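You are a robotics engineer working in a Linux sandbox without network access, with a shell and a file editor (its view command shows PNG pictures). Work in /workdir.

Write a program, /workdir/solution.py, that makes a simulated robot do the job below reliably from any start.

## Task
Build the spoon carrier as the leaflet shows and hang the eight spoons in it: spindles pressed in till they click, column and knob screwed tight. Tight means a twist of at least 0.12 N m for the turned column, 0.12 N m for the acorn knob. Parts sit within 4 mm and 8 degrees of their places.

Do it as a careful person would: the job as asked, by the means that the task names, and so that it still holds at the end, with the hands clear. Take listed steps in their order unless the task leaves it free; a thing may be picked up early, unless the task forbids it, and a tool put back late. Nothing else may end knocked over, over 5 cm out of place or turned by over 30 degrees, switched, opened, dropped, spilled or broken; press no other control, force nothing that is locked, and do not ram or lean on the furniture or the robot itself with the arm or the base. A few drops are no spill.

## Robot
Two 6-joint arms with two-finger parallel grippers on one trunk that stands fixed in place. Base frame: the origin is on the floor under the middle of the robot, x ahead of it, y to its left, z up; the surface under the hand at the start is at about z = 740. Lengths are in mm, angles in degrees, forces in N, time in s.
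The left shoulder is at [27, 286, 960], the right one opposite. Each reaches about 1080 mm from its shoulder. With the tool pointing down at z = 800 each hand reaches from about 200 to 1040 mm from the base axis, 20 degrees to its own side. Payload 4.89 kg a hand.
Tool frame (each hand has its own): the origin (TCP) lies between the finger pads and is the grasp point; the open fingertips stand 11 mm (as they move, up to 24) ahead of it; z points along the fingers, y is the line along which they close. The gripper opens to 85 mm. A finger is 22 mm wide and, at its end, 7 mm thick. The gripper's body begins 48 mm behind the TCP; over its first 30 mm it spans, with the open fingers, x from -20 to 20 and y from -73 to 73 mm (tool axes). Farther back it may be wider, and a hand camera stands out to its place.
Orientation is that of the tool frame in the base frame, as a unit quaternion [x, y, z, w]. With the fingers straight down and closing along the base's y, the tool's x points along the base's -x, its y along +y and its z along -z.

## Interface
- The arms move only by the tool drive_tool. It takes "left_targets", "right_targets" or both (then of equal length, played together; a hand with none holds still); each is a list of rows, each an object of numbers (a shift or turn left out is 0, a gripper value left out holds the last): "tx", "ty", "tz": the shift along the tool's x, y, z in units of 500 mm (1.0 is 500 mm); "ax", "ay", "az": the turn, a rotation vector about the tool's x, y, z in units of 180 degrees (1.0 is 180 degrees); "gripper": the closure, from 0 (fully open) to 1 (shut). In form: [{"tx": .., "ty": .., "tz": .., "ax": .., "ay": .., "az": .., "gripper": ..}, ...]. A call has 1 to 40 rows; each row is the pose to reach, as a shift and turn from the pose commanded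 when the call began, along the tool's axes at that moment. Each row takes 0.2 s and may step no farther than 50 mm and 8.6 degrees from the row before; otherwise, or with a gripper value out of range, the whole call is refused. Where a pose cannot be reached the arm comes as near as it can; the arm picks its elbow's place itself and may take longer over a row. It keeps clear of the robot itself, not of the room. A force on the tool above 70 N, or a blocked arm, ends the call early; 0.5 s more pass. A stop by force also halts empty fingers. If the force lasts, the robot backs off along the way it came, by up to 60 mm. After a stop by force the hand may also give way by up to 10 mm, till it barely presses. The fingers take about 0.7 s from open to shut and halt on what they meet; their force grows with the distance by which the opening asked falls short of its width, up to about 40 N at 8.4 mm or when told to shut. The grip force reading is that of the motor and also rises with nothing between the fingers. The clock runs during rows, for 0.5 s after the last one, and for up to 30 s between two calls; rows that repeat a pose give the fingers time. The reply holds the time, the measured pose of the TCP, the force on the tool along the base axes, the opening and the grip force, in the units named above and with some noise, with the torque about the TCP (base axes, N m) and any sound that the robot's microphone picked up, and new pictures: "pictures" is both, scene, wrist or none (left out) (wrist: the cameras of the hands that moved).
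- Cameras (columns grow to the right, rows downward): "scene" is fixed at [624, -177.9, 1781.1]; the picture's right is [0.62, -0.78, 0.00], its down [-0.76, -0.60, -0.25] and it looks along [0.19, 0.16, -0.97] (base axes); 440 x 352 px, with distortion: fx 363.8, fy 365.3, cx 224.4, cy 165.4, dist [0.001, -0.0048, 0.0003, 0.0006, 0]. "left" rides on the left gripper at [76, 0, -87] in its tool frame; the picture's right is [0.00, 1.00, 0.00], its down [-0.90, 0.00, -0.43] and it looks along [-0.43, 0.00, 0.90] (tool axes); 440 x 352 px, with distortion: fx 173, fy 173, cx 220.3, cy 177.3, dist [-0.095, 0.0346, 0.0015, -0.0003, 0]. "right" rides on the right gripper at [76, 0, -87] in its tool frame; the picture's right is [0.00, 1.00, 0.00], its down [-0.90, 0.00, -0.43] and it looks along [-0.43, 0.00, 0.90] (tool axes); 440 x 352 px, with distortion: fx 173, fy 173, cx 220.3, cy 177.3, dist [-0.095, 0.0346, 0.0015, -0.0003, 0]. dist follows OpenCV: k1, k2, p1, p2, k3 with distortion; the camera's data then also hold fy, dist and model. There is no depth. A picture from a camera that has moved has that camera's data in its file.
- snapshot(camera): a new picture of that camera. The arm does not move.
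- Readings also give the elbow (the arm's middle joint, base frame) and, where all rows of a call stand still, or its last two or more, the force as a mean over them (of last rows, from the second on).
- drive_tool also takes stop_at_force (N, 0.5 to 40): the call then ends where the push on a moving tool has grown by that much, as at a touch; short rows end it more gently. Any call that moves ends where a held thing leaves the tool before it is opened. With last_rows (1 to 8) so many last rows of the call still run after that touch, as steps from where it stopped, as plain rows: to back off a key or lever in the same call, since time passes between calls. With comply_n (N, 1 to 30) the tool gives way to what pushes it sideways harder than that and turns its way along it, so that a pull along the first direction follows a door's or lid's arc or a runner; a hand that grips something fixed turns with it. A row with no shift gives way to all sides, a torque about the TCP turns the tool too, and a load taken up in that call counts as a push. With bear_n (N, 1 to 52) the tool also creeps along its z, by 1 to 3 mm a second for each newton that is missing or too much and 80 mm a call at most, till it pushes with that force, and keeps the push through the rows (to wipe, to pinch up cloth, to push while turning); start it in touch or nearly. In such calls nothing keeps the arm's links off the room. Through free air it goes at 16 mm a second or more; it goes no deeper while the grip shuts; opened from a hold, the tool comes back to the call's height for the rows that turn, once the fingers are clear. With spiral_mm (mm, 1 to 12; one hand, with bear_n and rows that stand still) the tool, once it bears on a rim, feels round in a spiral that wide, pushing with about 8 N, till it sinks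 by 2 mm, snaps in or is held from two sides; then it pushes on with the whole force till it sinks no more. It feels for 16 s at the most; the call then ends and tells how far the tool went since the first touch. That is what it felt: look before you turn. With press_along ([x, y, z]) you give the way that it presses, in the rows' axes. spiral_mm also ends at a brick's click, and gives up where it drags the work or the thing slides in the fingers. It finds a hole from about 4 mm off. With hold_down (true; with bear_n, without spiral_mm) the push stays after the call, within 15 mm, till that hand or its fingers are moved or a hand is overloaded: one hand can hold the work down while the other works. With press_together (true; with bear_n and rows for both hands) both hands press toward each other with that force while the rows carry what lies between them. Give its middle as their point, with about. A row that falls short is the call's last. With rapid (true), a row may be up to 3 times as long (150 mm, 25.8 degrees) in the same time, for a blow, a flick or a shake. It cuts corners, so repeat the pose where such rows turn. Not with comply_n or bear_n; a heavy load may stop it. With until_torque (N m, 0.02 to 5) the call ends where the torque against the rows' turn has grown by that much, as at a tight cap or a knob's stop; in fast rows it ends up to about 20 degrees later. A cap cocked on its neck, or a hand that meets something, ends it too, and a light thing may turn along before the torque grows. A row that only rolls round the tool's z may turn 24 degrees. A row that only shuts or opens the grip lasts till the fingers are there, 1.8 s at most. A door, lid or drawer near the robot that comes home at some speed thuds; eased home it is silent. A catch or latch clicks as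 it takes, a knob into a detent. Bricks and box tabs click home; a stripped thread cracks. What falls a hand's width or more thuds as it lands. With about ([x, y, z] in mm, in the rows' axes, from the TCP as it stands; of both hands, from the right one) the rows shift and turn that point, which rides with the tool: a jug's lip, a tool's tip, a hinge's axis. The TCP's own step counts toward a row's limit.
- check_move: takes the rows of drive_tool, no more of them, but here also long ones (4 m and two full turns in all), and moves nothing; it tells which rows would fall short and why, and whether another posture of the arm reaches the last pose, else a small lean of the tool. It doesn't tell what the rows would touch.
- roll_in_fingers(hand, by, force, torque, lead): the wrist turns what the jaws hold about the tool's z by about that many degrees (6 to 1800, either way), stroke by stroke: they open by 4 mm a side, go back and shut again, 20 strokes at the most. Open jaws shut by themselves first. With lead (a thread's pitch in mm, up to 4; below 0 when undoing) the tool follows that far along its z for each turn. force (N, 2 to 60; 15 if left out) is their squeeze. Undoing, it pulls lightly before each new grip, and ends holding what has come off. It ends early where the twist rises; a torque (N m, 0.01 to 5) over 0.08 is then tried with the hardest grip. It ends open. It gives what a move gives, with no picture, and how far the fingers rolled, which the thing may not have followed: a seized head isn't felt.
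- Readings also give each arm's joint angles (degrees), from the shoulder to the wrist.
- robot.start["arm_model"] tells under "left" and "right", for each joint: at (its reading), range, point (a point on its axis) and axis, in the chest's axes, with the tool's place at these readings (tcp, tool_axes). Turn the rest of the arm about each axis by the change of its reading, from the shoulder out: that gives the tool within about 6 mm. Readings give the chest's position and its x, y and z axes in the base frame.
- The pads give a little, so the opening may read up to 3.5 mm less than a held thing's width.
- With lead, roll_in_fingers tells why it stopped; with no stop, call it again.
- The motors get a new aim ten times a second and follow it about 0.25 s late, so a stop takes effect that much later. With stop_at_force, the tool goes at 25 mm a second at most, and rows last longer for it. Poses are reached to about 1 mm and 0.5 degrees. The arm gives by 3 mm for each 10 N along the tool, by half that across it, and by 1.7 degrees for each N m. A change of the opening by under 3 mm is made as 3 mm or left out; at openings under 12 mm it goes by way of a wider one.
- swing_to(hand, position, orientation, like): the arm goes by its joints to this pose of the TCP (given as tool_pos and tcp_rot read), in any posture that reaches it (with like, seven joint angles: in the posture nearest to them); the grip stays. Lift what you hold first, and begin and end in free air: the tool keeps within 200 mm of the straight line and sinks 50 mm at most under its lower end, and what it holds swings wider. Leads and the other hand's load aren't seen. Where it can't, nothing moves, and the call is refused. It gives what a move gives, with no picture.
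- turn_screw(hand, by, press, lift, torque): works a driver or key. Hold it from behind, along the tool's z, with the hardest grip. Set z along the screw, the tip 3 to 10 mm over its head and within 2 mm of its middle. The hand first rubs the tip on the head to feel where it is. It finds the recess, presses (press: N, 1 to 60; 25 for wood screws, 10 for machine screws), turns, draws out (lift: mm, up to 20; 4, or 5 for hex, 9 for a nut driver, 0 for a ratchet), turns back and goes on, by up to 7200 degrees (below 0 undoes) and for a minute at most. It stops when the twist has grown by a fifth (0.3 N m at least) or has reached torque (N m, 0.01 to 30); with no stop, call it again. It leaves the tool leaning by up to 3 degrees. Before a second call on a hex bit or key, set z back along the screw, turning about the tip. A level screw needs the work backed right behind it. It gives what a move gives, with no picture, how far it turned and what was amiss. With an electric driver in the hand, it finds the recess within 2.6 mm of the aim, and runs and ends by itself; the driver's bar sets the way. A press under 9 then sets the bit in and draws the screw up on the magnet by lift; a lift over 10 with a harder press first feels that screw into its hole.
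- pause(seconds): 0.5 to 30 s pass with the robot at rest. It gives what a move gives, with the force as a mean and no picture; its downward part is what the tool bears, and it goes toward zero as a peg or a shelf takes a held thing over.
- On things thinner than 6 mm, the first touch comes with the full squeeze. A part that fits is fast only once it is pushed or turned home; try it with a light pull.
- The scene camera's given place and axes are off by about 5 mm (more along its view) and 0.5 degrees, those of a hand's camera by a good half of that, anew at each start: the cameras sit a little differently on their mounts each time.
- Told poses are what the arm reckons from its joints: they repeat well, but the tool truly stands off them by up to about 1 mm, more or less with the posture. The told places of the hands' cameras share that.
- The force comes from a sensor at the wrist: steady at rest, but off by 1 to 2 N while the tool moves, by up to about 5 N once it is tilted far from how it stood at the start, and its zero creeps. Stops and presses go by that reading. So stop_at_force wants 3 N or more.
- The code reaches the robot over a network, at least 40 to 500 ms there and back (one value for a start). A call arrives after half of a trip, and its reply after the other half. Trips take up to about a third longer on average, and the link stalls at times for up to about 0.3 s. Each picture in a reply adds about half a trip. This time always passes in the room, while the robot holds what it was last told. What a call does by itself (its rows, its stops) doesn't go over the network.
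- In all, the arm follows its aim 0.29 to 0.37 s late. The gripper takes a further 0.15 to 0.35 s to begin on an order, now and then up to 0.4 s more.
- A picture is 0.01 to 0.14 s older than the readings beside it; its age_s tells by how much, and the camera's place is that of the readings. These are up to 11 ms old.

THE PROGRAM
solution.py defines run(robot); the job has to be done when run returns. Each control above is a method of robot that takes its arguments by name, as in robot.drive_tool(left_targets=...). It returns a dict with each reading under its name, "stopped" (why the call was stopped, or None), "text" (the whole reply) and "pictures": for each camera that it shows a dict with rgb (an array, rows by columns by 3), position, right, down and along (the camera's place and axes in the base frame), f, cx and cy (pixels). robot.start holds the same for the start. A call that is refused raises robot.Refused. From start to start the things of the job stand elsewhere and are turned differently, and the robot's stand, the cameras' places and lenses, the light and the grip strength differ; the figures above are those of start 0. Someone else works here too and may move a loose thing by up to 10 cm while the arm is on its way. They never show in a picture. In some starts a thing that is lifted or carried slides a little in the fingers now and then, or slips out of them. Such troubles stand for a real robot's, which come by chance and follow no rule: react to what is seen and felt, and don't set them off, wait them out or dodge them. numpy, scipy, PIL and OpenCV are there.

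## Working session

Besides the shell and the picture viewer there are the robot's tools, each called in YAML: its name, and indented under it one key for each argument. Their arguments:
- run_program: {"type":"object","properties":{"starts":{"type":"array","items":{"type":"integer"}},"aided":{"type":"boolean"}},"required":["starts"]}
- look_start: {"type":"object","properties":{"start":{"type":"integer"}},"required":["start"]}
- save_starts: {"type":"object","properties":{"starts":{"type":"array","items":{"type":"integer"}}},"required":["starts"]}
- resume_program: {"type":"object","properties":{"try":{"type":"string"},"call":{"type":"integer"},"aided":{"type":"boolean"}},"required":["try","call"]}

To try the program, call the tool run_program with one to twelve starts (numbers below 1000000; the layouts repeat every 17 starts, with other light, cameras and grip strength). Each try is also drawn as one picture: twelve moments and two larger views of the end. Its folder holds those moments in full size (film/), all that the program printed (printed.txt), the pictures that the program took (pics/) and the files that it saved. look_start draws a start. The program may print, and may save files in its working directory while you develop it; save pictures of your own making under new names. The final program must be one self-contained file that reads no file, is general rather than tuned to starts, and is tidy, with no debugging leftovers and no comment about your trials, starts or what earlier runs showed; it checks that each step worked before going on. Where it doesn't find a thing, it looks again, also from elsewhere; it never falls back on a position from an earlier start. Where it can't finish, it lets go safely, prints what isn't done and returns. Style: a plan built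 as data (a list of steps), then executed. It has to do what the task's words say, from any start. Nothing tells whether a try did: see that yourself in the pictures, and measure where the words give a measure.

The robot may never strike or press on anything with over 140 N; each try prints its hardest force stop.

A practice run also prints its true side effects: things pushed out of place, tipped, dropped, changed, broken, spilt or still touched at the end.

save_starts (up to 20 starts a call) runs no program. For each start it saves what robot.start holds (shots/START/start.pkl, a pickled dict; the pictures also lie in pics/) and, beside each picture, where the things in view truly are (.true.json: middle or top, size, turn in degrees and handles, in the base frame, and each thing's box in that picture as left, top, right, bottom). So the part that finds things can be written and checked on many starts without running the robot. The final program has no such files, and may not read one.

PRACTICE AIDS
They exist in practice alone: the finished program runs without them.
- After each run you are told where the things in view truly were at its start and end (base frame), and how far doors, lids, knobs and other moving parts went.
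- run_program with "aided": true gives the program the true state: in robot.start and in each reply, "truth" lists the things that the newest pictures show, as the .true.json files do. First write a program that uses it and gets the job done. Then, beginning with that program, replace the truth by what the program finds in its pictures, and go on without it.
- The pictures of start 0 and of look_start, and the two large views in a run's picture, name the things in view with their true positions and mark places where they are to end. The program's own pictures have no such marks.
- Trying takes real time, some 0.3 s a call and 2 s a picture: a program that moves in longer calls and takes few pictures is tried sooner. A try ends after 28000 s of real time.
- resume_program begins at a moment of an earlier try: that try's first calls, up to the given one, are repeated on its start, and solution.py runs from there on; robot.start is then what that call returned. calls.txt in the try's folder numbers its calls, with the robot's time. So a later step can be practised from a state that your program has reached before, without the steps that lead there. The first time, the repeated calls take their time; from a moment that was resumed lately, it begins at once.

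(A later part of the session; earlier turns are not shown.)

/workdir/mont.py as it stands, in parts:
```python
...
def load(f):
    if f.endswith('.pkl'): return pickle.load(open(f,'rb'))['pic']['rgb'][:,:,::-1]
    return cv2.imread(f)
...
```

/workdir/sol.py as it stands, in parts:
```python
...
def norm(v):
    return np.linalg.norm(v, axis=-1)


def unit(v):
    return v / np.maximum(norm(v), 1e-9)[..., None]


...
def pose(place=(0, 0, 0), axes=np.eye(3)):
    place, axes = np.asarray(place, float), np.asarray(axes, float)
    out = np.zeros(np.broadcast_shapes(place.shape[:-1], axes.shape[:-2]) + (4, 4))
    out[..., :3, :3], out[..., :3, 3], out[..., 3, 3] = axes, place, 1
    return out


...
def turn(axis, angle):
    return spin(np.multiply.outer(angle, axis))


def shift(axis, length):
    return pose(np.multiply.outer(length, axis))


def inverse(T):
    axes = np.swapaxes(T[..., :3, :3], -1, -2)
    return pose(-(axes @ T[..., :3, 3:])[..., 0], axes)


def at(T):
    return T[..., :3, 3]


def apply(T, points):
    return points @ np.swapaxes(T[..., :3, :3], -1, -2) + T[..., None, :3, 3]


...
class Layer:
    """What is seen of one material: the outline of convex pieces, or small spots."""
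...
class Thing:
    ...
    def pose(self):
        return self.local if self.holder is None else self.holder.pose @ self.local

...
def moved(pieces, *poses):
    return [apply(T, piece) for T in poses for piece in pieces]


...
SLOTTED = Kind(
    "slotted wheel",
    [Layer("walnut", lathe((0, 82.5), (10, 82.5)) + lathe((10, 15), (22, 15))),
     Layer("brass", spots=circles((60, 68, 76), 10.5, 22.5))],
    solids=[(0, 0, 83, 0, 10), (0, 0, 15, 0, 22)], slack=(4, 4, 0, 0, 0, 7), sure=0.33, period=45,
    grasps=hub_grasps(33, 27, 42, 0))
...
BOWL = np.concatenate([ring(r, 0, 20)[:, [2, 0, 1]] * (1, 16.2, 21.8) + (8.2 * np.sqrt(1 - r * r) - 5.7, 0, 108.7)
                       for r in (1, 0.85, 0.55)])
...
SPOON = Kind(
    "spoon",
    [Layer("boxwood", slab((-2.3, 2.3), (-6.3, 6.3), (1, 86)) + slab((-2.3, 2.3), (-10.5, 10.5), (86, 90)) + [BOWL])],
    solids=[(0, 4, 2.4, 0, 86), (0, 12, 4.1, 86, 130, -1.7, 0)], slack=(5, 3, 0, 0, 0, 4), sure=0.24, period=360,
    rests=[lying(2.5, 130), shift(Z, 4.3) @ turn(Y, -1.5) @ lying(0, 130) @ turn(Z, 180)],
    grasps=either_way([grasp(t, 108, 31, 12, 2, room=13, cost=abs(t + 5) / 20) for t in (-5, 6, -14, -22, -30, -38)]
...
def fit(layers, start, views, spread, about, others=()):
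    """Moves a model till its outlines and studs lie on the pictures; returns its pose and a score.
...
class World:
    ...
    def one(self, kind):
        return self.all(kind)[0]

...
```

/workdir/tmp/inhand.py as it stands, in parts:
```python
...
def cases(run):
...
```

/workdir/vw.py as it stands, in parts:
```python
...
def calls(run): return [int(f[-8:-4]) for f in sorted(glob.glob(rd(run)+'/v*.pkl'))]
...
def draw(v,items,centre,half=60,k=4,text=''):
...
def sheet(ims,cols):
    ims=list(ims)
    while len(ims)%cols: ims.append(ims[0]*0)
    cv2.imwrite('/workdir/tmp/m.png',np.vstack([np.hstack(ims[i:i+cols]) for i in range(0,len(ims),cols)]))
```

View /workdir/tmp/m.png

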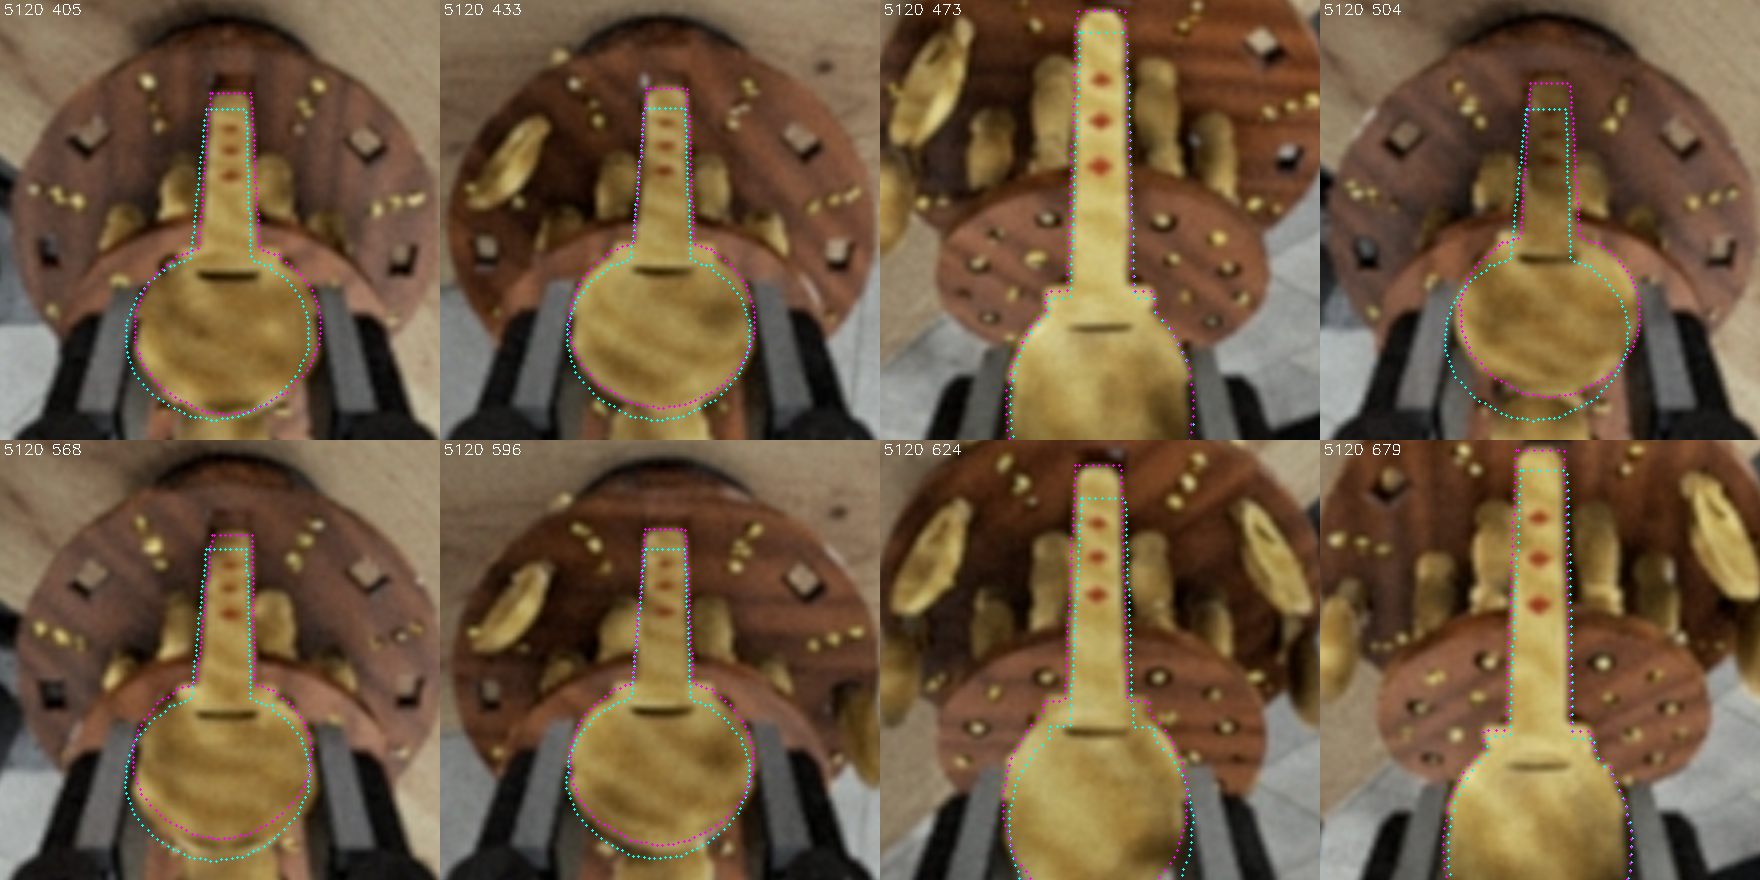

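```bash
cd /workdir; export OMP_NUM_THREADS=1; cat > tmp/inhand2.py <<'E'
import sys, re; sys.path.insert(0, '/workdir'); sys.path.insert(0, '/workdir/tmp')
from inhand import *
for run in sys.argv[1:]:
    R = []
    for n, k, g, ok, res, mv in cases(run):
        if k: continue
        v, w, arm = load(run, n); p = arm.held
        if p is None: continue
        T, s = fit(SPOON.layers, p.pose, [v], (2.5, 1, 4, 3, 3, 0), p.pose @ shift(Z, 108), [])
        D = inverse(p.pose) @ T
        tr = [t for t in v.truth if t['name'] == 'boxwood spoon']; t = min(tr, key=lambda t: norm(p.middle - t['centre']))
        terr = apply(inverse(p.pose), np.array([t['centre']], float))[0] - (-1.6, 0, 65)
        wh = [t for t in v.truth if t['name'] == 'slotted wheel'][0]
        werr = (w.one(SLOTTED).middle + mv - wh['centre']) @ p.pose[:3, :3]
        print(run[-4:], n, 'g', g, 'OK  ' if ok else 'miss', f'{res[2]:5.1f}', f'{s:.2f}', 'tip', at(D), 'mid', at(D @ SPOON.middle) - at(SPOON.middle), 'true', terr, t['tilt'], 'wheel', werr[:2])
E
python tmp/inhand2.py 062_start511{5,6,7,8,9} 062_start512{1,2} 060_start51{03,09,12} | sed 's/  */ /g; s/\[ /[/g'
```

```text
5115 327 g 0 OK 0.6 0.35 tip [-0.4 -2.4 1.8] mid [-0.4 -1.6 1.8] true [0.6 -1.8 -0.9] 0 wheel [-0.1 -0. ]
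5115 343 g 2 OK -1.4 0.53 tip [-0.5 -0.2 1.5] mid [1.1 0.1 1.5] true [1. -0.3 0.5] 0 wheel [0.4 0.5]
5115 359 g 4 OK 4.6 0.69 tip [-1.7 -0.2 -5. ] mid [0.9 0.3 -5. ] true [1.5 -0.7 -5.9] 0 wheel [-0.9 1.6]
5115 390 g 0 OK -1.6 0.31 tip [-0.2 -1.4 0.2] mid [0.5 -0.9 0.2] true [0.3 -2.4 -0.6] 0 wheel [-0.3 -0.3]
5115 406 g 2 OK -1.3 0.57 tip [-0.1 -1.3 -0.4] mid [1.7 -0.6 -0.4] true [1.4 -1.1 -0.2] 0 wheel [-0.3 0.1]
5115 422 g 2 OK -1.4 0.63 tip [-1.5 0.6 1.1] mid [0.2 0.8 1.1] true [1.1 -0.7 0.7] 0 wheel [0. 0.6]
5115 454 g 2 OK 1.3 0.41 tip [2.4 -0.6 -2.6] mid [3.1 -0.1 -2.6] true [2.2 -1.4 -2.3] 0 wheel [-0.5 0.1]
5115 470 g 3 OK 3.3 0.71 tip [-1.1 0.5 0.3] mid [0.9 0.8 0.3] true [1.8 -0.8 -0.3] 0 wheel [-0.3 1.7]
5116 346 g 0 OK -1.3 0.45 tip [-3. 1.2 -0.4] mid [-1.7 1.6 -0.5] true [-1.7 0.7 -0.1] 0 wheel [-1. 0.8]
5116 362 g 2 miss 84.5 0.50 tip [-4.5 0.9 -1.5] mid [-1.4 0.6 -1.6] true [-1.4 0.2 0.2] 0 wheel [-1.3 0.2]
5116 384 g 4 OK -0.5 0.64 tip [-5.3 -0.8 -0.4] mid [-2.7 -0.8 -0.5] true [-1.9 -0.6 -0.3] 0 wheel [-1.4 -0.3]
5116 416 g 0 miss 82.7 0.35 tip [-3.7 2.1 0.6] mid [-2.5 1.6 0.6] true [-1.1 0.3 0.6] 0 wheel [-2. 1.6]
5116 438 g 2 miss 84.2 0.52 tip [-5.2 1.2 -1.8] mid [-2.2 0.7 -1.9] true [-1.8 0.1 0.3] 0 wheel [-1.8 0.4]
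5116 466 g 3 miss 84.0 0.65 tip [-5.7 -1.1 -0.6] mid [-2.8 -1. -0.6] true [-1.8 -0. -0.1] 0 wheel [-1.5 0. ]
5116 509 g 2 OK 0.3 0.45 tip [-4.1 0.1 -1.9] mid [-1.3 0.2 -1.9] true [-1.5 -0.1 0.3] 0 wheel [-1.7 0.2]
5116 525 g 3 miss 85.0 0.62 tip [-6.1 -0.4 -0.7] mid [-3.3 -0.6 -0.7] true [-2.8 0.1 -0.4] 0 wheel [-1.9 0.3]
5117 396 g 0 OK -1.0 0.56 tip [-3.8 0.2 -1.2] mid [-1.6 0.3 -1.3] true [-1.1 -0.1 0.3] 0 wheel [-1.4 -0.1]
5117 412 g 2 OK -1.3 0.55 tip [-1.8 -3.7 -1.1] mid [-0. -1.9 -1.2] true [-1.4 -1.4 1. ] 2 wheel [-0.5 -1. ]
5117 428 g 4 OK -0.9 0.69 tip [-3.6 -4.3 0.2] mid [-1.3 -1.9 0.1] true [-1.9 -0.8 0.2] 2 wheel [-0.4 -0.3]
5117 460 g 0 miss 83.0 0.54 tip [-3.3 -2.6 -1.2] mid [-1.6 -1. -1.3] true [-1. -1. 0.6] 1 wheel [-1.3 -0.2]
5117 488 g 0 OK -1.9 0.63 tip [-2.3 -0.9 -1.1] mid [-1. -0.7 -1.1] true [-1.2 -0. -0.4] 0 wheel [-0.8 -0.7]
5117 504 g 3 OK -1.2 0.65 tip [-3.4 -0.7 -0.6] mid [-1.3 -0.8 -0.6] true [-1.9 -0.4 -0.1] 0 wheel [-0.5 -0.4]
5117 536 g 0 OK -1.3 0.62 tip [-3.2 -0.8 -1.3] mid [-1.3 -0.5 -1.3] true [-1. -0. 0.6] 0 wheel [-1.4 -0.7]
5117 552 g 3 OK 5.1 0.64 tip [-3.6 -0.8 -0.8] mid [-1.3 -0.8 -0.8] true [-2.5 -0.6 0.1] 0 wheel [-0.2 -0.4]
5118 397 g 0 miss 82.8 0.43 tip [-3.5 0.8 -1.2] mid [-1.9 1.3 -1.3] true [-2.5 0.3 -0. ] 0 wheel [-0.8 0.9]
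5118 419 g 2 miss 84.7 0.44 tip [-4.5 0.7 -2.2] mid [-1.2 0.6 -2.3] true [-2.9 0.3 0.4] 0 wheel [-1.4 0.7]
5118 447 g 4 miss 84.2 0.64 tip [-5.9 -0.4 -0. ] mid [-2.8 -0.1 -0.1] true [-2.7 0.1 0.2] 0 wheel [-1.2 0.6]
5118 491 g 0 OK -1.1 0.52 tip [-1.9 1. -2.1] mid [-1. 1.2 -2.1] true [-2. -0.4 0.6] 0 wheel [-1.4 0.9]
5118 507 g 0 miss 84.5 0.48 tip [-3.3 0.5 -1.9] mid [-1.6 0.5 -1.9] true [-1.7 -0.2 0.1] 0 wheel [-1.8 0.9]
5118 529 g 3 miss 84.5 0.63 tip [-4.9 -0.1 -1.3] mid [-1.8 0. -1.3] true [-2.8 0.3 -0.3] 0 wheel [-1.9 0.6]
5118 566 g 0 miss 83.9 0.56 tip [-3.6 0.5 -1.9] mid [-1.4 0.7 -1.9] true [-2.1 0.5 0.2] 0 wheel [-1.1 0.9]
5118 594 g 3 miss 84.1 0.61 tip [-5.5 -0.9 -1.3] mid [-2.3 -0.5 -1.3] true [-2.7 -0.4 0.2] 0 wheel [-1.1 -0.2]
5119 355 g 0 OK 0.1 0.47 tip [-2.5 -0.5 0. ] mid [-1.3 -0. 0. ] true [-1.4 -0.8 -0.6] 0 wheel [-1.4 0.8]
5119 371 g 0 OK -1.2 0.51 tip [-1.1 -0.3 -1.9] mid [-0. -0.1 -2. ] true [-1. -0.5 0.3] 0 wheel [-1.1 -0.4]
5119 387 g 4 OK -1.7 0.69 tip [-2.8 0.2 1. ] mid [0.1 0. 1. ] true [-1.5 0.7 0.9] 0 wheel [0.2 -0.1]
5119 418 g 0 OK -1.0 0.52 tip [-2.6 -0. -0.3] mid [-0.7 0.2 -0.3] true [-1.4 -0.7 0.5] 0 wheel [-1.2 0.7]
5119 434 g 0 OK -1.8 0.62 tip [-1.5 -3.7 -0.5] mid [-0.4 -1.6 -0.5] true [-1.2 -1.8 1.2] 2 wheel [-1. -0.2]
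5119 449 g 4 OK -1.8 0.73 tip [-3.2 -0. 0.8] mid [-1.4 -0.2 0.8] true [-1.8 0. 0.7] 1 wheel [-0.7 -0.3]
5119 480 g 4 miss 41.5 0.71 tip [-3.1 -0.1 0.9] mid [-0.7 -0.1 0.8] true [-1.3 0.2 0.6] 0 wheel [-0.2 -0.1]
5119 544 g 0 OK -1.8 0.53 tip [-1.5 -0.6 -0.9] mid [-0.4 -0.5 -0.9] true [-0.3 -1.2 0.7] 0 wheel [0.1 0.3]
5119 559 g 3 OK -1.8 0.70 tip [-3.5 -1. -0. ] mid [-1. -0.6 -0.1] true [-1.6 -0.5 0.9] 0 wheel [-0.1 0.2]
5121 357 g 0 OK -1.4 0.52 tip [0.9 1.2 -0.8] mid [2.3 1.1 -0.8] true [-1.1 0.3 0.1] 1 wheel [1.1 0.9]
5121 373 g 0 OK -1.3 0.57 tip [-1.1 2.1 -1.7] mid [0.1 2. -1.7] true [-1.1 -0.6 0.3] 0 wheel [0.2 1.9]
5121 389 g 4 OK -1.2 0.72 tip [-3.7 1.6 0.1] mid [-2.1 1.7 0.1] true [-0.8 0.1 0.7] 0 wheel [-1.1 2.1]
5121 420 g 0 OK -1.7 0.46 tip [0.3 4. -0.3] mid [1.9 2.5 -0.4] true [-1.1 1.5 0.6] 1 wheel [0.3 0.7]
5121 436 g 2 OK -1.2 0.52 tip [-2.4 1.9 -0.4] mid [0.1 1.8 -0.5] true [-1.2 -0.1 0.1] 0 wheel [-0.5 1.5]
5121 452 g 4 OK -0.2 0.71 tip [-4.1 1.1 -0.5] mid [-1.8 1.2 -0.6] true [-0.5 -0.3 0.5] 1 wheel [-1.9 1.3]
5121 473 g 2 OK -1.6 0.57 tip [-3.3 0.5 0.2] mid [-0.9 0.3 0.2] true [-2.6 0.1 0.5] 0 wheel [0.5 0.2]
5121 520 g 2 OK -1.3 0.60 tip [-1.7 2.3 -1.4] mid [0.2 2. -1.4] true [-0.3 -0.4 0.4] 1 wheel [0.2 2.5]
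5122 351 g 0 OK -1.6 0.48 tip [-3.5 0.7 1.2] mid [-2.7 0.7 1.2] true [-2. -0. 0.] 0 wheel [-1.4 0.2]
5122 367 g 0 OK -1.4 0.52 tip [-3.4 -0.4 -1.1] mid [-1.6 -0. -1.1] true [-1.9 0.5 -0.2] 0 wheel [-0.7 -0.3]
5122 382 g 4 OK 5.5 0.70 tip [-5.5 -0.4 1. ] mid [-3.1 -0.2 0.9] true [-2.7 0.3 0.3] 0 wheel [-0.5 -0.6]
5122 413 g 0 OK -1.6 0.57 tip [-3. -0.1 -1.6] mid [-1.3 0.3 -1.7] true [-2.2 -0.1 0.2] 0 wheel [-1.1 0.6]
5122 429 g 0 OK -1.0 0.62 tip [-3.6 -1.3 -0.4] mid [-2.1 -0.7 -0.4] true [-2.1 -0.4 0.2] 0 wheel [-0.3 -0.6]
5122 444 g 4 OK -1.4 0.69 tip [-5.3 -0.5 1.1] mid [-3.2 -0.3 1.1] true [-2.3 -0.4 0.3] 0 wheel [-0.4 -0.3]
5122 475 g 0 OK 2.6 0.56 tip [-3.2 -0.7 -1.2] mid [-1.6 -0.2 -1.3] true [-1.8 0.3 0.5] 0 wheel [-1.4 -0.2]
5122 490 g 3 OK -1.0 0.68 tip [-4.9 -1. 0.4] mid [-2.8 -0.6 0.4] true [-2.4 -0.4 0.1] 0 wheel [0.5 0.7]
5103 403 g 0 miss 83.0 0.53 tip [-4. 1.5 1.3] mid [-2.1 1.8 1.3] true [-1.5 -0.2 0. ] 0 wheel [-0.3 1.1]
5103 425 g 2 miss 84.5 0.54 tip [-5.2 1.4 -2.4] mid [-1.6 1.6 -2.5] true [-2.2 -0.4 -0.3] 0 wheel [-1.1 2. ]
5103 447 g 4 OK 4.2 0.59 tip [-4.9 0.4 -0.3] mid [-1.8 0.6 -0.4] true [-1.1 0.1 0.3] 0 wheel [-2.5 1.1]
5103 478 g 0 OK -1.2 0.47 tip [-2.4 1.6 -1.8] mid [-0.7 1.8 -1.9] true [-2.8 -0.3 0.3] 0 wheel [0.2 1.7]
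5103 494 g 2 miss 83.0 0.50 tip [-4.6 1.2 -1.6] mid [-1.5 1.3 -1.7] true [-2.6 -0.1 -0. ] 0 wheel [-1.5 1.1]
5103 516 g 3 miss 84.7 0.58 tip [-4.6 0.8 -2.8] mid [-1.9 0.5 -2.8] true [-1.6 -0.1 -2. ] 0 wheel [-2.1 0.5]
5103 553 g 2 miss 82.0 0.50 tip [-4.6 1.6 -2.3] mid [-1.1 1.6 -2.3] true [-2.2 -0.2 0.1] 0 wheel [-1. 2.]
5103 581 g 3 miss 84.4 0.61 tip [-5.2 0. -1.3] mid [-2. 0.1 -1.4] true [-2.5 0.2 -0.4] 0 wheel [-2.2 0.7]
5109 371 g 0 OK -1.3 0.62 tip [-2.7 -1.3 0.1] mid [-1.2 -1.1 0.1] true [-1.8 0.1 0.1] 0 wheel [0.4 -0.8]
5109 393 g 2 OK -1.2 0.55 tip [-3.6 0.7 -0.6] mid [-0.2 0.7 -0.7] true [-1.7 0.4 0.7] 0 wheel [0.2 0.6]
5109 409 g 4 OK -1.2 0.44 tip [-0.3 1.8 -1.9] mid [2.6 1.2 -2. ] true [-1.3 0.8 0.2] 0 wheel [0.1 0.4]
5109 443 g 4 miss 84.3 0.72 tip [-4.2 -4.7 0.6] mid [-1.4 -2.2 0.5] true [-2.8 -1.4 -0.1] 2 wheel [-0.4 -1.3]
5109 507 g 4 OK -2.0 0.73 tip [-4.6 -5.4 0.7] mid [-2.2 -2.8 0.6] true [-2.8 -1.5 0.5] 2 wheel [-0. -1.5]
5109 524 g 2 OK -1.2 0.50 tip [-2.6 0.8 -1.1] mid [-0.7 0.8 -1.1] true [-1.4 -0.6 -0.1] 0 wheel [-0.6 0.4]
5109 540 g 3 OK -1.0 0.40 tip [-1.7 1.4 -0.5] mid [1.2 1.2 -0.5] true [-1.4 -0.1 -0.4] 0 wheel [0.1 0.2]
5109 574 g 4 OK -1.1 0.72 tip [-3.4 -3.6 0.1] mid [-0.7 -1.8 0.1] true [-2. -0.7 0.5] 2 wheel [0.2 -1.1]
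5109 592 g 3 OK -1.2 0.59 tip [-3. 0. -0.4] mid [0. 0.5 -0.5] true [-1.8 0. -0.1] 0 wheel [-0.1 0.2]
5112 400 g 0 OK -1.2 0.52 tip [-0.2 1.6 -1.4] mid [1. 1.6 -1.4] true [-0.4 1.1 0.5] 0 wheel [-0.5 1.4]
5112 416 g 0 OK -1.5 0.54 tip [0.2 0.6 -0.8] mid [1.9 0.5 -0.8] true [0.7 0.3 0.6] 0 wheel [0.4 -0.7]
5112 431 g 4 OK -1.6 0.54 tip [-3.1 1.6 0.1] mid [-1.2 1.4 0. ] true [-1.4 -0.2 0.2] 0 wheel [-0.8 1.8]
5112 454 g 4 OK -1.5 0.57 tip [-0.9 0. -1.1] mid [1.6 0.4 -1.1] true [-2.1 -0.2 0.4] 0 wheel [0.2 -0.3]
5112 488 g 0 OK -1.5 0.55 tip [-1.1 2.5 -0.9] mid [0.1 1.8 -0.9] true [-0.5 0.7 -0.2] 0 wheel [-0.3 1.4]
5112 504 g 0 OK -1.3 0.49 tip [0.3 0.8 -1.1] mid [2. 0.9 -1.1] true [0. 1.2 0.3] 0 wheel [0.9 -0.2]
5112 522 g 3 OK -1.7 0.59 tip [-1.6 -0.5 -0.7] mid [1.4 -0.1 -0.8] true [-1.2 -0.8 -0.3] 0 wheel [0.6 -0.9]
5112 556 g 0 OK -1.6 0.55 tip [-1.2 2.4 -1.2] mid [0. 1.8 -1.2] true [-1.7 1. 0.5] 0 wheel [0.4 1.6]
```

```bash
cd /workdir; export OMP_NUM_THREADS=1; python - <<'E'
import json,glob
f=sorted(glob.glob('shots/*/pics/*scene*.true.json'))[0]
d=json.load(open(f)); d=d['things'] if isinstance(d,dict) else d
print([t for t in d if 'spoon' in t['name']][0])
E
cat > tmp/bowl.py <<'E'
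import sys, re; sys.path.insert(0, '/workdir')
from vw import *
A_, B_ = [], []; ims = []
for run in sorted(glob.glob('runs/06[02]_*')):
    for n in calls(run)[::2]:
        d = pickle.load(open(f'{run}/v{n:04d}.pkl', 'rb'))
        tr = d['truth']; tr = (tr['things'] if isinstance(tr, dict) else tr) or []
        eye = np.array(d['pic']['position']); along = np.array(d['pic']['along'])
        sp = [t for t in tr if t['name'] == 'boxwood spoon' and t['tilt'] == 0 and abs(t['centre'][2] - 829) < 1]
        sp = [t for t in sp if norm(t['centre'] + 44 * Z - eye) < 260 and unit(t['centre'] + 44 * Z - eye) @ along > .75]
        if len(sp) < 2 or not d['trim'].any(): continue
        v, w, arm = load(run, n)
        if arm.held is not None: continue
        Ts = [pose(t['centre']) @ turn(Z, t['yaw'] + 90) @ pose((1.6, 0, -65)) for t in sp]
        T0 = Ts[0]; L = [Layer('boxwood', moved([BOWL], *[inverse(T0) @ T for T in Ts]))]
        ray = unit(np.mean([at(T) for T in Ts], 0) + 108 * Z - v.eye) @ T0[:3, :3]
        T, s = fit(L, T0, [v], (3, 3, 0, 0, 0, 0), T0, [])
        if s < .25: continue
        D = at(inverse(T0) @ T)
        A_.append(ray); B_.append(D)
        if abs(ray[1]) > .6 and len(ims) < 8: ims.append(draw(v, [(L, T0)], at(T0) + 108 * Z, 36, 6, n))
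A_, B_ = np.array(A_), np.array(B_)
print(len(A_)); sx = A_[:, 0] / -A_[:, 2]; sy = A_[:, 1] / -A_[:, 2]
for lo, hi in ((-3, -.6), (-.6, -.2), (-.2, .2), (.2, .5), (.5, .8), (.8, 3)):
    m = (sx > lo) & (sx <= hi)
    if m.any(): print(lo, hi, m.sum(), 'dx', B_[m, 0].mean().round(2), B_[m, 0].std().round(2), 'dy', B_[m, 1].mean().round(2))
print(np.polyfit(sx, B_[:, 0], 1), np.polyfit(sy, B_[:, 1], 1))
sheet(ims, 4)
E
python tmp/bowl.py
```

```text
{'name': 'boxwood spoon', 'centre': [831.0, -181.0, 829.0], 'size': [31.0, 8.0, 130.0], 'yaw': -101.0, 'tilt': 0, 'foot_top_z': [764.0, 894.0], 'box': [272, 191, 282, 202]}
75
-0.2 0.2 7 dx 0.61 0.88 dy 0.41
0.2 0.5 8 dx 0.78 0.73 dy 0.24
0.5 0.8 23 dx 1.46 0.9 dy 0.39
0.8 3 37 dx 1.44 1.05 dy 0.42
[0.4 0.9] [-0.1  0.4]
```

View /workdir/tmp/m.png

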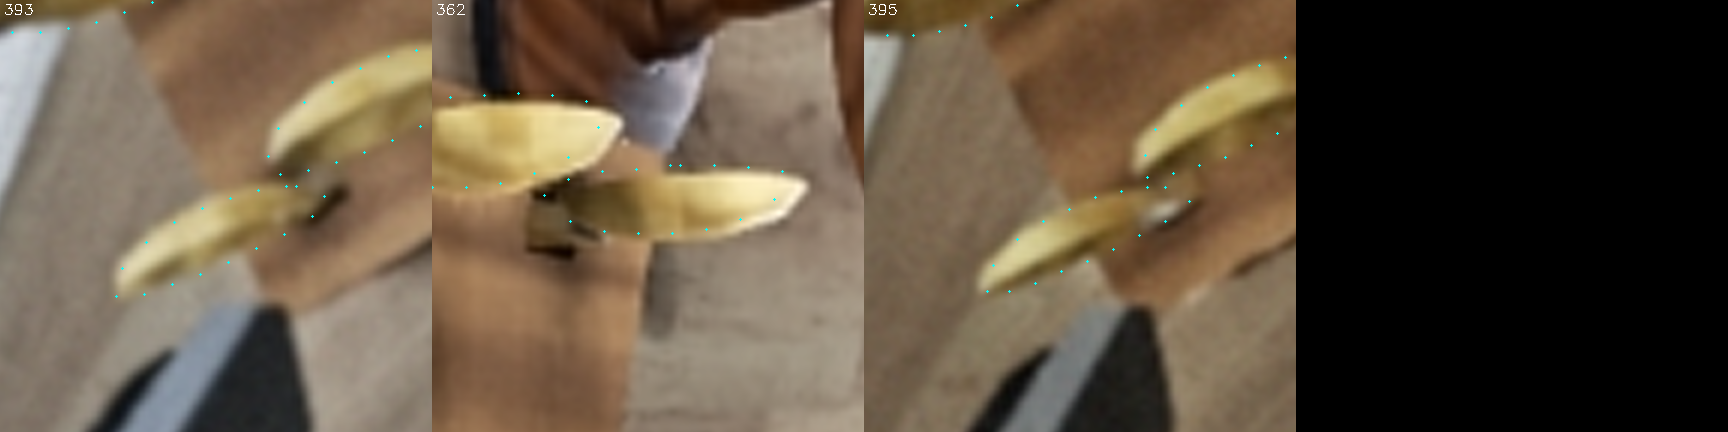

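```bash
cd /workdir; ls; wc -l src/*.py; cat src/d_parts.py
```

```text
__pycache__
a1.py
a2.py
a3.py
a4.py
a5.py
a6.py
a7.py
a8.py
b1.py
b2.py
b3.py
build.sh
c1.py
c2.py
c3.py
c4.py
c5.py
c6.py
cal1.py
crop.py
data.py
dev.py
dims.py
ds.py
e1.py
e2.py
e3.py
e4.py
ed.py
exp1.py
fake.py
k1.py
k2.py
k3.py
k4.py
k5.py
k6.py
k7.py
k8.py
kin.py
lg.sh
lib0.py
lib1.py
lib2.py
m2.py
m3.py
m4.py
meas.py
mk.sh
mont.py
pics
r1.py
r2.py
r3.py
rl.py
runs
shots
sigcheck.py
sol.py
sol_final_a.py
sol_final_b.py
solution.py
src
src_old1
src_old2
src_old3
src_old4
src_old5
src_old6
src_old7
src_old8
src_old9
start0
t1.py
t2.py
t3.py
t4.py
t5.py
t6.py
t7.py
t8.py
tmp
tt.py
u1.py
u2.py
u3.py
u4.py
u5.py
u6.py
u7.py
u8.py
u9.py
v1.py
v2.py
vw.py
w1.py
w2.py
w3.py
w9.py
x1.py
x2.py
x3.py
x4.py
x5.py
x6.py
x7.py
y1.py
y2.py
z1.py
z2.py
z3.py
z4.py
z5.py
z6.py
z7.py
z8.py
  109 src/a_base.py
   93 src/b_robot.py
  173 src/c_view.py
  288 src/d_parts.py
  174 src/e_fit.py
  341 src/f_plan.py
  141 src/g_arm.py
  517 src/h_job.py
 1836 total


# ---------------------------------------------------------------- the things

@dataclass
class Layer:
    """What is seen of one material: the outline of convex pieces, or small spots."""
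    material: str
    pieces: list = field(default_factory=list)
    spots: np.ndarray = None
    weight: float = 1.0


@dataclass(eq=False)
class Grasp:
    """The tool's pose in a part's frame, the width gripped and the opening to come with.

    Only a firm grasp will do for setting the part into the carrier.
    """
    pose: np.ndarray
    width: float
    opening: float
    cost: float = 0
    firm: bool = True


@dataclass(eq=False)
class Kind:
    """A sort of thing.

    solids: upright blocks that contain it (half length, half width, radius around them, bottom, top; x, y if not 0).
    slack: how far a fit may shift and turn it at rest; sure: the score from which it counts as seen.
    rests: its poses above a point of the table; period: the turn after which it looks the same (0: any).
    """
    name: str
    layers: list
    solids: list
    slack: tuple
    sure: float
    rests: list = field(default_factory=lambda: [pose()])
    period: float = 0
    grasps: list = field(default_factory=list)

    def __post_init__(self):
        self.material = self.layers[0].material
        self.pieces = [piece for layer in self.layers for piece in layer.pieces]
        points = np.concatenate(self.pieces)
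        self.points = points[np.unique((points // 11).astype(int), axis=0, return_index=True)[1]]
        self.length = points[:, 2].max()
        self.middle = shift(Z, self.length / 2)
        self.size = norm(points - at(self.middle)).max()
        self.slender = self.length > 2 * norm(points[:, :2]).max()
        self.turns = turn(Z, np.arange(0, 360, self.period or 15))


@dataclass(eq=False)
class Thing:
    """A thing where it was last known to be; one that stands in another moves with it."""
    kind: Kind
    local: np.ndarray
    holder: object = None
    lost: bool = False
    pressed: bool = False
    drags: int = 0
    failed_grasps: list = field(default_factory=list)
    seen_by: set = field(default_factory=set)

    @property
    def pose(self):
        return self.local if self.holder is None else self.holder.pose @ self.local

    @property
    def middle(self):
        return at(self.pose @ self.kind.middle)

    @property
    def root(self):
        return self.holder.root if isinstance(self.holder, Thing) else self

    def put(self, T, holder=None, lost=False):
        self.local, self.holder, self.lost = T if holder is None else inverse(holder.pose) @ T, holder, lost


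@dataclass(eq=False)
class Seat:
    """A place for a part in a holder, or on the table if there is none.

    The part comes in from rise above it, can first touch at depth above it, and is in within play of it.
    Once let go, it slides on down by sink.
    """
    holder: Thing
    local: np.ndarray
    rise: float = 40
    depth: float = 8
    play: float = 20
    sink: float = 0

    @property
    def pose(self):
        return self.local if self.holder is None else self.holder.pose @ self.local

    @property
    def in_carrier(self):
        return self.holder is not None and self.holder.root.kind is FOOT


def distance(things, points, far):
    """From each point to the nearest of the things, up to far."""
    flat = points.reshape(-1, 3)
    out, far = np.full(len(flat), np.inf), np.broadcast_to(far, points.shape[:-1]).ravel()
    low = flat[:, 2] - far
    for thing in things:
        T = thing.pose
        near = np.flatnonzero(low < apply(T, thing.kind.points)[:, 2].max() + 10)
        near = near[norm(flat[near] - thing.middle) < thing.kind.size + far[near]]
        if not len(near):
            continue
        local = (flat[near] - at(T)) @ T[:3, :3]
        for length, width, radius, bottom, top, *centre in thing.kind.solids:
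            beside = (norm((np.abs(local[:, :2] - (centre or 0)) - (length, width)).clip(0)) - radius).clip(0)
            over = np.maximum(bottom - local[:, 2], local[:, 2] - top).clip(0)
            out[near] = np.minimum(out[near], np.hypot(beside, over))
    return np.minimum(out, far).reshape(points.shape[:-1])


def lathe(*profile, squash=1.0):
    """The convex pieces of a turned body from its (height, radius) pairs."""
    count = 4 * int(max(4, max(r for _, r in profile) / 6))
    return [np.concatenate([ring(r, s, count) for s, r in np.linspace(a, b, 2 + int(abs(b[0] - a[0]) / 12))])
            * [squash, 1, 1] for a, b in zip(profile, profile[1:])]


def slab(xs, ys, zs):
    """A box as one convex piece, with points along its edges."""
    limits = (xs, ys, zs)
    return [np.concatenate([corners(*[np.linspace(*r, 2 + int((r[1] - r[0]) / 10)) if i == k else r
                                      for i, r in enumerate(limits)]) for k in range(3)])]


def moved(pieces, *poses):
    return [apply(T, piece) for T in poses for piece in pieces]


def circles(radii, height, start):
    return np.concatenate([ring(r, height, 8, start) for r in radii])


def lying(height, length):
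    """The rest of a thing on its side, with its -x up."""
    return shift(Z, height) @ turn(Y, 90) @ shift(Z, -length / 2)


def grasp(tilt, height, width, ahead, aside=0, room=16, **more):
    """The part's axis, at height, passes through (aside, 0, ahead) of a tool that leans from it by tilt."""
    return Grasp(shift(Z, height) @ turn(Y, tilt) @ DOWN @ pose((-aside, 0, -ahead)), width, width + room, **more)


def side_grasps(height, width, depth, cost, firm=False):
    """Grasps of a lying part with fingers that reach only depth below its axis, if need be with their corners."""
    holds = []
    for tilt, sign in itertools.product((35, 46, 58, 72, 88, 108, 128, 145), (-1, 1)):
        sine, cosine = np.sin(np.radians(tilt)), np.cos(np.radians(tilt))
        aside = max(11 - (depth - min(0.6 * depth, 3) * sine) / abs(cosine), 0)
        ahead = fingertip(width) - (depth - (11 - aside) * abs(cosine)) / sine
        holds.append(grasp(tilt * sign, height, width, ahead, aside * np.sign(sign * cosine), room=10 + depth / 2,
                           cost=cost + abs(tilt - 55) / 30 + aside / 4, firm=firm))
    return holds


def askew(holds, height, angle):
    """The same grasps of a lying part, turned either way about the vertical."""
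    turns = shift(Z, height) @ turn(X, [-angle, angle]) @ shift(Z, -height)
    return [replace(hold, pose=T @ hold.pose, cost=hold.cost + 8) for hold in holds for T in turns]


def either_way(holds):
    """The grasps, and the same ones with the hand's camera on the other side."""
    return holds + [replace(hold, pose=hold.pose @ turn(Z, 180), cost=hold.cost + 4) for hold in holds]


def hub_grasps(*tilts):
    return [grasp(t, 12 + abs(t) / 33, 30, 23.7, -np.clip(t / 2, -9, 9), cost=abs(t - tilts[0]) / 15) for t in tilts]


FOOT = Kind(
    "foot",
    [Layer("walnut", lathe((7.5, 58.6), (12.5, 58.6)) + lathe((12.5, 20), (36, 20))),
     Layer("paper", lathe((36, 4), (52, 4)), weight=0.5)],
    solids=[(0, 0, 62, 0, 14), (0, 0, 20, 0, 36), (0, 0, 4, 0, 52)], slack=(4, 4, 0, 0, 0, 0), sure=0.27,
    grasps=[grasp(t, 29, 40, 12, -4 * np.sign(t), room=20, cost=abs(t) / 30) for t in (0, 15, 28, 40, -15, -28)])

COLUMN = Kind(
    "column",
    [Layer("walnut", lathe((0, 15), (9, 15), (15, 11), (22, 12.5), (31, 13.3), (40, 12.8), (52, 10.5), (62, 9.5),
                           (66, 11), (68, 10), (76, 15), (79, 15), (79, 7), (141, 7), (141, 5.2), (162, 5.2))),
     Layer("paper", lathe((162, 4), (177, 4)), weight=0.2)],
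    solids=[(0, 0, 15, 0, 79), (0, 0, 7, 79, 141), (0, 0, 5, 141, 177)], slack=(12, 4, 5, 0, 5, 4), sure=0.22,
    rests=[lying(15, 177), lying(28, 177)],  # On the table, or across one of the discs.
    grasps=[hold for height, width, cost in ((34, 27, 0), (102, 14, 1), (152, 10.5, 6), (170, 9, 8), (6, 30, 6))
            for depth in (12.5, 7.5)
            for hold in side_grasps(height, width, depth, cost + 0.5 * (12.5 - depth), firm=height == 34)])

SLOTTED = Kind(
    "slotted wheel",
    [Layer("walnut", lathe((0, 82.5), (10, 82.5)) + lathe((10, 15), (22, 15))),
     Layer("brass", spots=circles((60, 68, 76), 10.5, 22.5))],
    solids=[(0, 0, 83, 0, 10), (0, 0, 15, 0, 22)], slack=(4, 4, 0, 0, 0, 7), sure=0.33, period=45,
    grasps=hub_grasps(33, 27, 42, 0))

SMALL = Kind(
    "small wheel",
    [Layer("walnut", lathe((0, 52), (10, 52)) + lathe((10, 15), (22, 15))),
     Layer("brass", spots=circles((28, 44), 10.5, 0))],
    solids=[(0, 0, 52, 0, 10), (0, 0, 15, 0, 22)], slack=(4, 4, 0, 0, 0, 7), sure=0.33, period=45,
    grasps=hub_grasps(0, 14, 28, -14))

SPINDLE = Kind(
    "spindle",
    [Layer("boxwood", lathe((0, 4.5), (10, 4.5), (10, 6.5), (14, 5.5), (24, 7), (38, 4.5), (44, 6.5), (48, 4.5),
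                            (52, 6.2), (58, 6.2), (61, 5), (61, 3.1), (66, 3.1), (69, 1.5)))],
    solids=[(0, 0, 6.5, 0, 61), (0, 0, 3, 61, 69)], slack=(4, 3, 0, 0, 0, 7), sure=0.21, rests=[lying(7, 69)],
    grasps=[grasp(t, 52, 12.5, 12.5, room=10, cost=abs(t) / 20) for t in (0, -10, 10, -20, 20, -30)]
    + side_grasps(50, 12.5, 5.5, 1) + side_grasps(24, 14, 5.5, 2) + side_grasps(10, 13, 5.5, 5)
    + [Grasp(shift(Z, 34.5) @ turn(X, 90) @ pose((aside, 0, 4.5 - fingertip(68))), 68, 80, 10 + abs(aside) / 3, False)
       for aside in (0, -7, 7)])

KNOB = Kind(
    "knob",
    [Layer("boxwood", lathe((0, 12), (4, 12), (4, 8.5), (6, 8.5), (12.5, 13.5), (21.5, 13.5), (30, 8.8), (34, 2),
                            (38, 2)))],
    solids=[(0, 0, 13.6, 0, 29), (0, 0, 6, 29, 38)], slack=(4, 4, 0, 0, 0, 15), sure=0.22,
    rests=[pose(), lying(13.3, 38)],
    grasps=[grasp(t, 17, 27, 15, cost=abs(t) / 15) for t in (0, 15, -15)]
    + side_grasps(17, 27, 11.5, 0) + side_grasps(17, 27, 7, 3) + askew(side_grasps(17, 27, 8, 3), 17, 20))

BOWL = np.concatenate([ring(r, 0, 20)[:, [2, 0, 1]] * (1, 16.2, 21.8) + (8.2 * np.sqrt(1 - r * r) - 5.7, 0, 108.7)
                       for r in (1, 0.85, 0.55)])

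# The hollow faces the spoon's -x. Fingers slide off the bowl's back, so they take the bowl only from that side.
SPOON = Kind(
    "spoon",
    [Layer("boxwood", slab((-2.3, 2.3), (-6.3, 6.3), (1, 86)) + slab((-2.3, 2.3), (-10.5, 10.5), (86, 90)) + [BOWL])],
    solids=[(0, 4, 2.4, 0, 86), (0, 12, 4.1, 86, 130, -1.7, 0)], slack=(5, 3, 0, 0, 0, 4), sure=0.24, period=360,
    rests=[lying(2.5, 130), shift(Z, 4.3) @ turn(Y, -1.5) @ lying(0, 130) @ turn(Z, 180)],
    grasps=either_way([grasp(t, 108, 31, 12, 2, room=13, cost=abs(t + 5) / 20) for t in (-5, 6, -14, -22, -30, -38)]
                      + [replace(hold, pose=shift(X, -4.5) @ hold.pose)
                         for hold in side_grasps(109, 31, 6, 6, firm=True) if hold.pose[0, 2] > 0]
                      + side_grasps(20, 12.5, 2, 7) + side_grasps(66, 12.5, 2, 7)))

BLOCK = Kind(
    "spindle block", [Layer("pine", slab((-120, 120), (-41.5, 41.5), (0, 15.5)))],
    solids=[(120, 42, 0, 0, 16), (0, 0, 5, 0, 28, -80, 0)], slack=(4, 4, 0, 0, 0, 3), sure=0.22, period=180)

RACK = Kind(
    "spoon rack",
    [Layer("cherry", slab((-48, 48), (-120.3, 120.3), (0, 109)) + slab((-55.5, 55.5), (-120.3, 120.3), (0, 10)))],
    solids=[(49, 121, 0, 0, 109), (56, 121, 0, 0, 10)], slack=(4, 4, 0, 0, 0, 3), sure=0.17, period=180)

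LEAFLET = Kind(
    "leaflet",
    [Layer("paper", slab((0, 3), (-210, 210), (0, 40)), weight=0.3),
     Layer("paper", slab((0, 3), (-210, 210), (0, 300)))],
    solids=[(4, 212, 0, 0, 310)], slack=(5, 35, 0, 0, 0, 2), sure=0.2, rests=[turn(Y, 30)], period=180)

DISCS = (FOOT, SLOTTED, SMALL)

# Grasps of mounted parts. The column's top is too thin to be twisted tight by, so its belly is taken for that.
FROM_ABOVE = {COLUMN: grasp(0, 135, 14, 14, room=20), KNOB: KNOB.grasps[0]}
BY_THE_BELLY = grasp(62, 33, 26.5, 10, room=20)
# Fingers around a spindle's pin push on its shoulder and can't slide down.
BY_THE_PIN = [grasp(t, 62.5, 6.2, fingertip(6.2), room=14, cost=abs(t) / 5) for t in (0, -10, 10, -20, 20)]
EIGHTHS = np.arange(8) * 45.0

# For each part: its holder in the carrier, its seats there, and their rise, depth and play.
ASSEMBLY = {
    COLUMN: (FOOT, [shift(Z, 41)], 32, 11, 4),
    SLOTTED: (FOOT, [shift(Z, 114.5)], 120, 98, 14),
    SPINDLE: (SLOTTED, pose(ring(41.5, 0, 8, 22.5)), 86, 10, 4.5),
    SMALL: (SLOTTED, [shift(Z, 61)], 60, 37, 4),
    KNOB: (FOOT, [shift(Z, 207)], 28, 6, 3),
    SPOON: (SLOTTED, turn(Z, EIGHTHS) @ pose((-68.3, 0, -76)), 106, 86, 15),
}

# The same for the parts that come standing in a holder; a spoon's hollow faces its -x.
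SUPPLY = {
    SPINDLE: (BLOCK, pose(corners([-15, 23, 61, 99], [-21, 21], [7])), 82, 9, 4),
    SPOON: (RACK, pose(corners([-26.5, 29.5], [-84, -28, 28, 84], [24])), 108, 85, 15),
}
```

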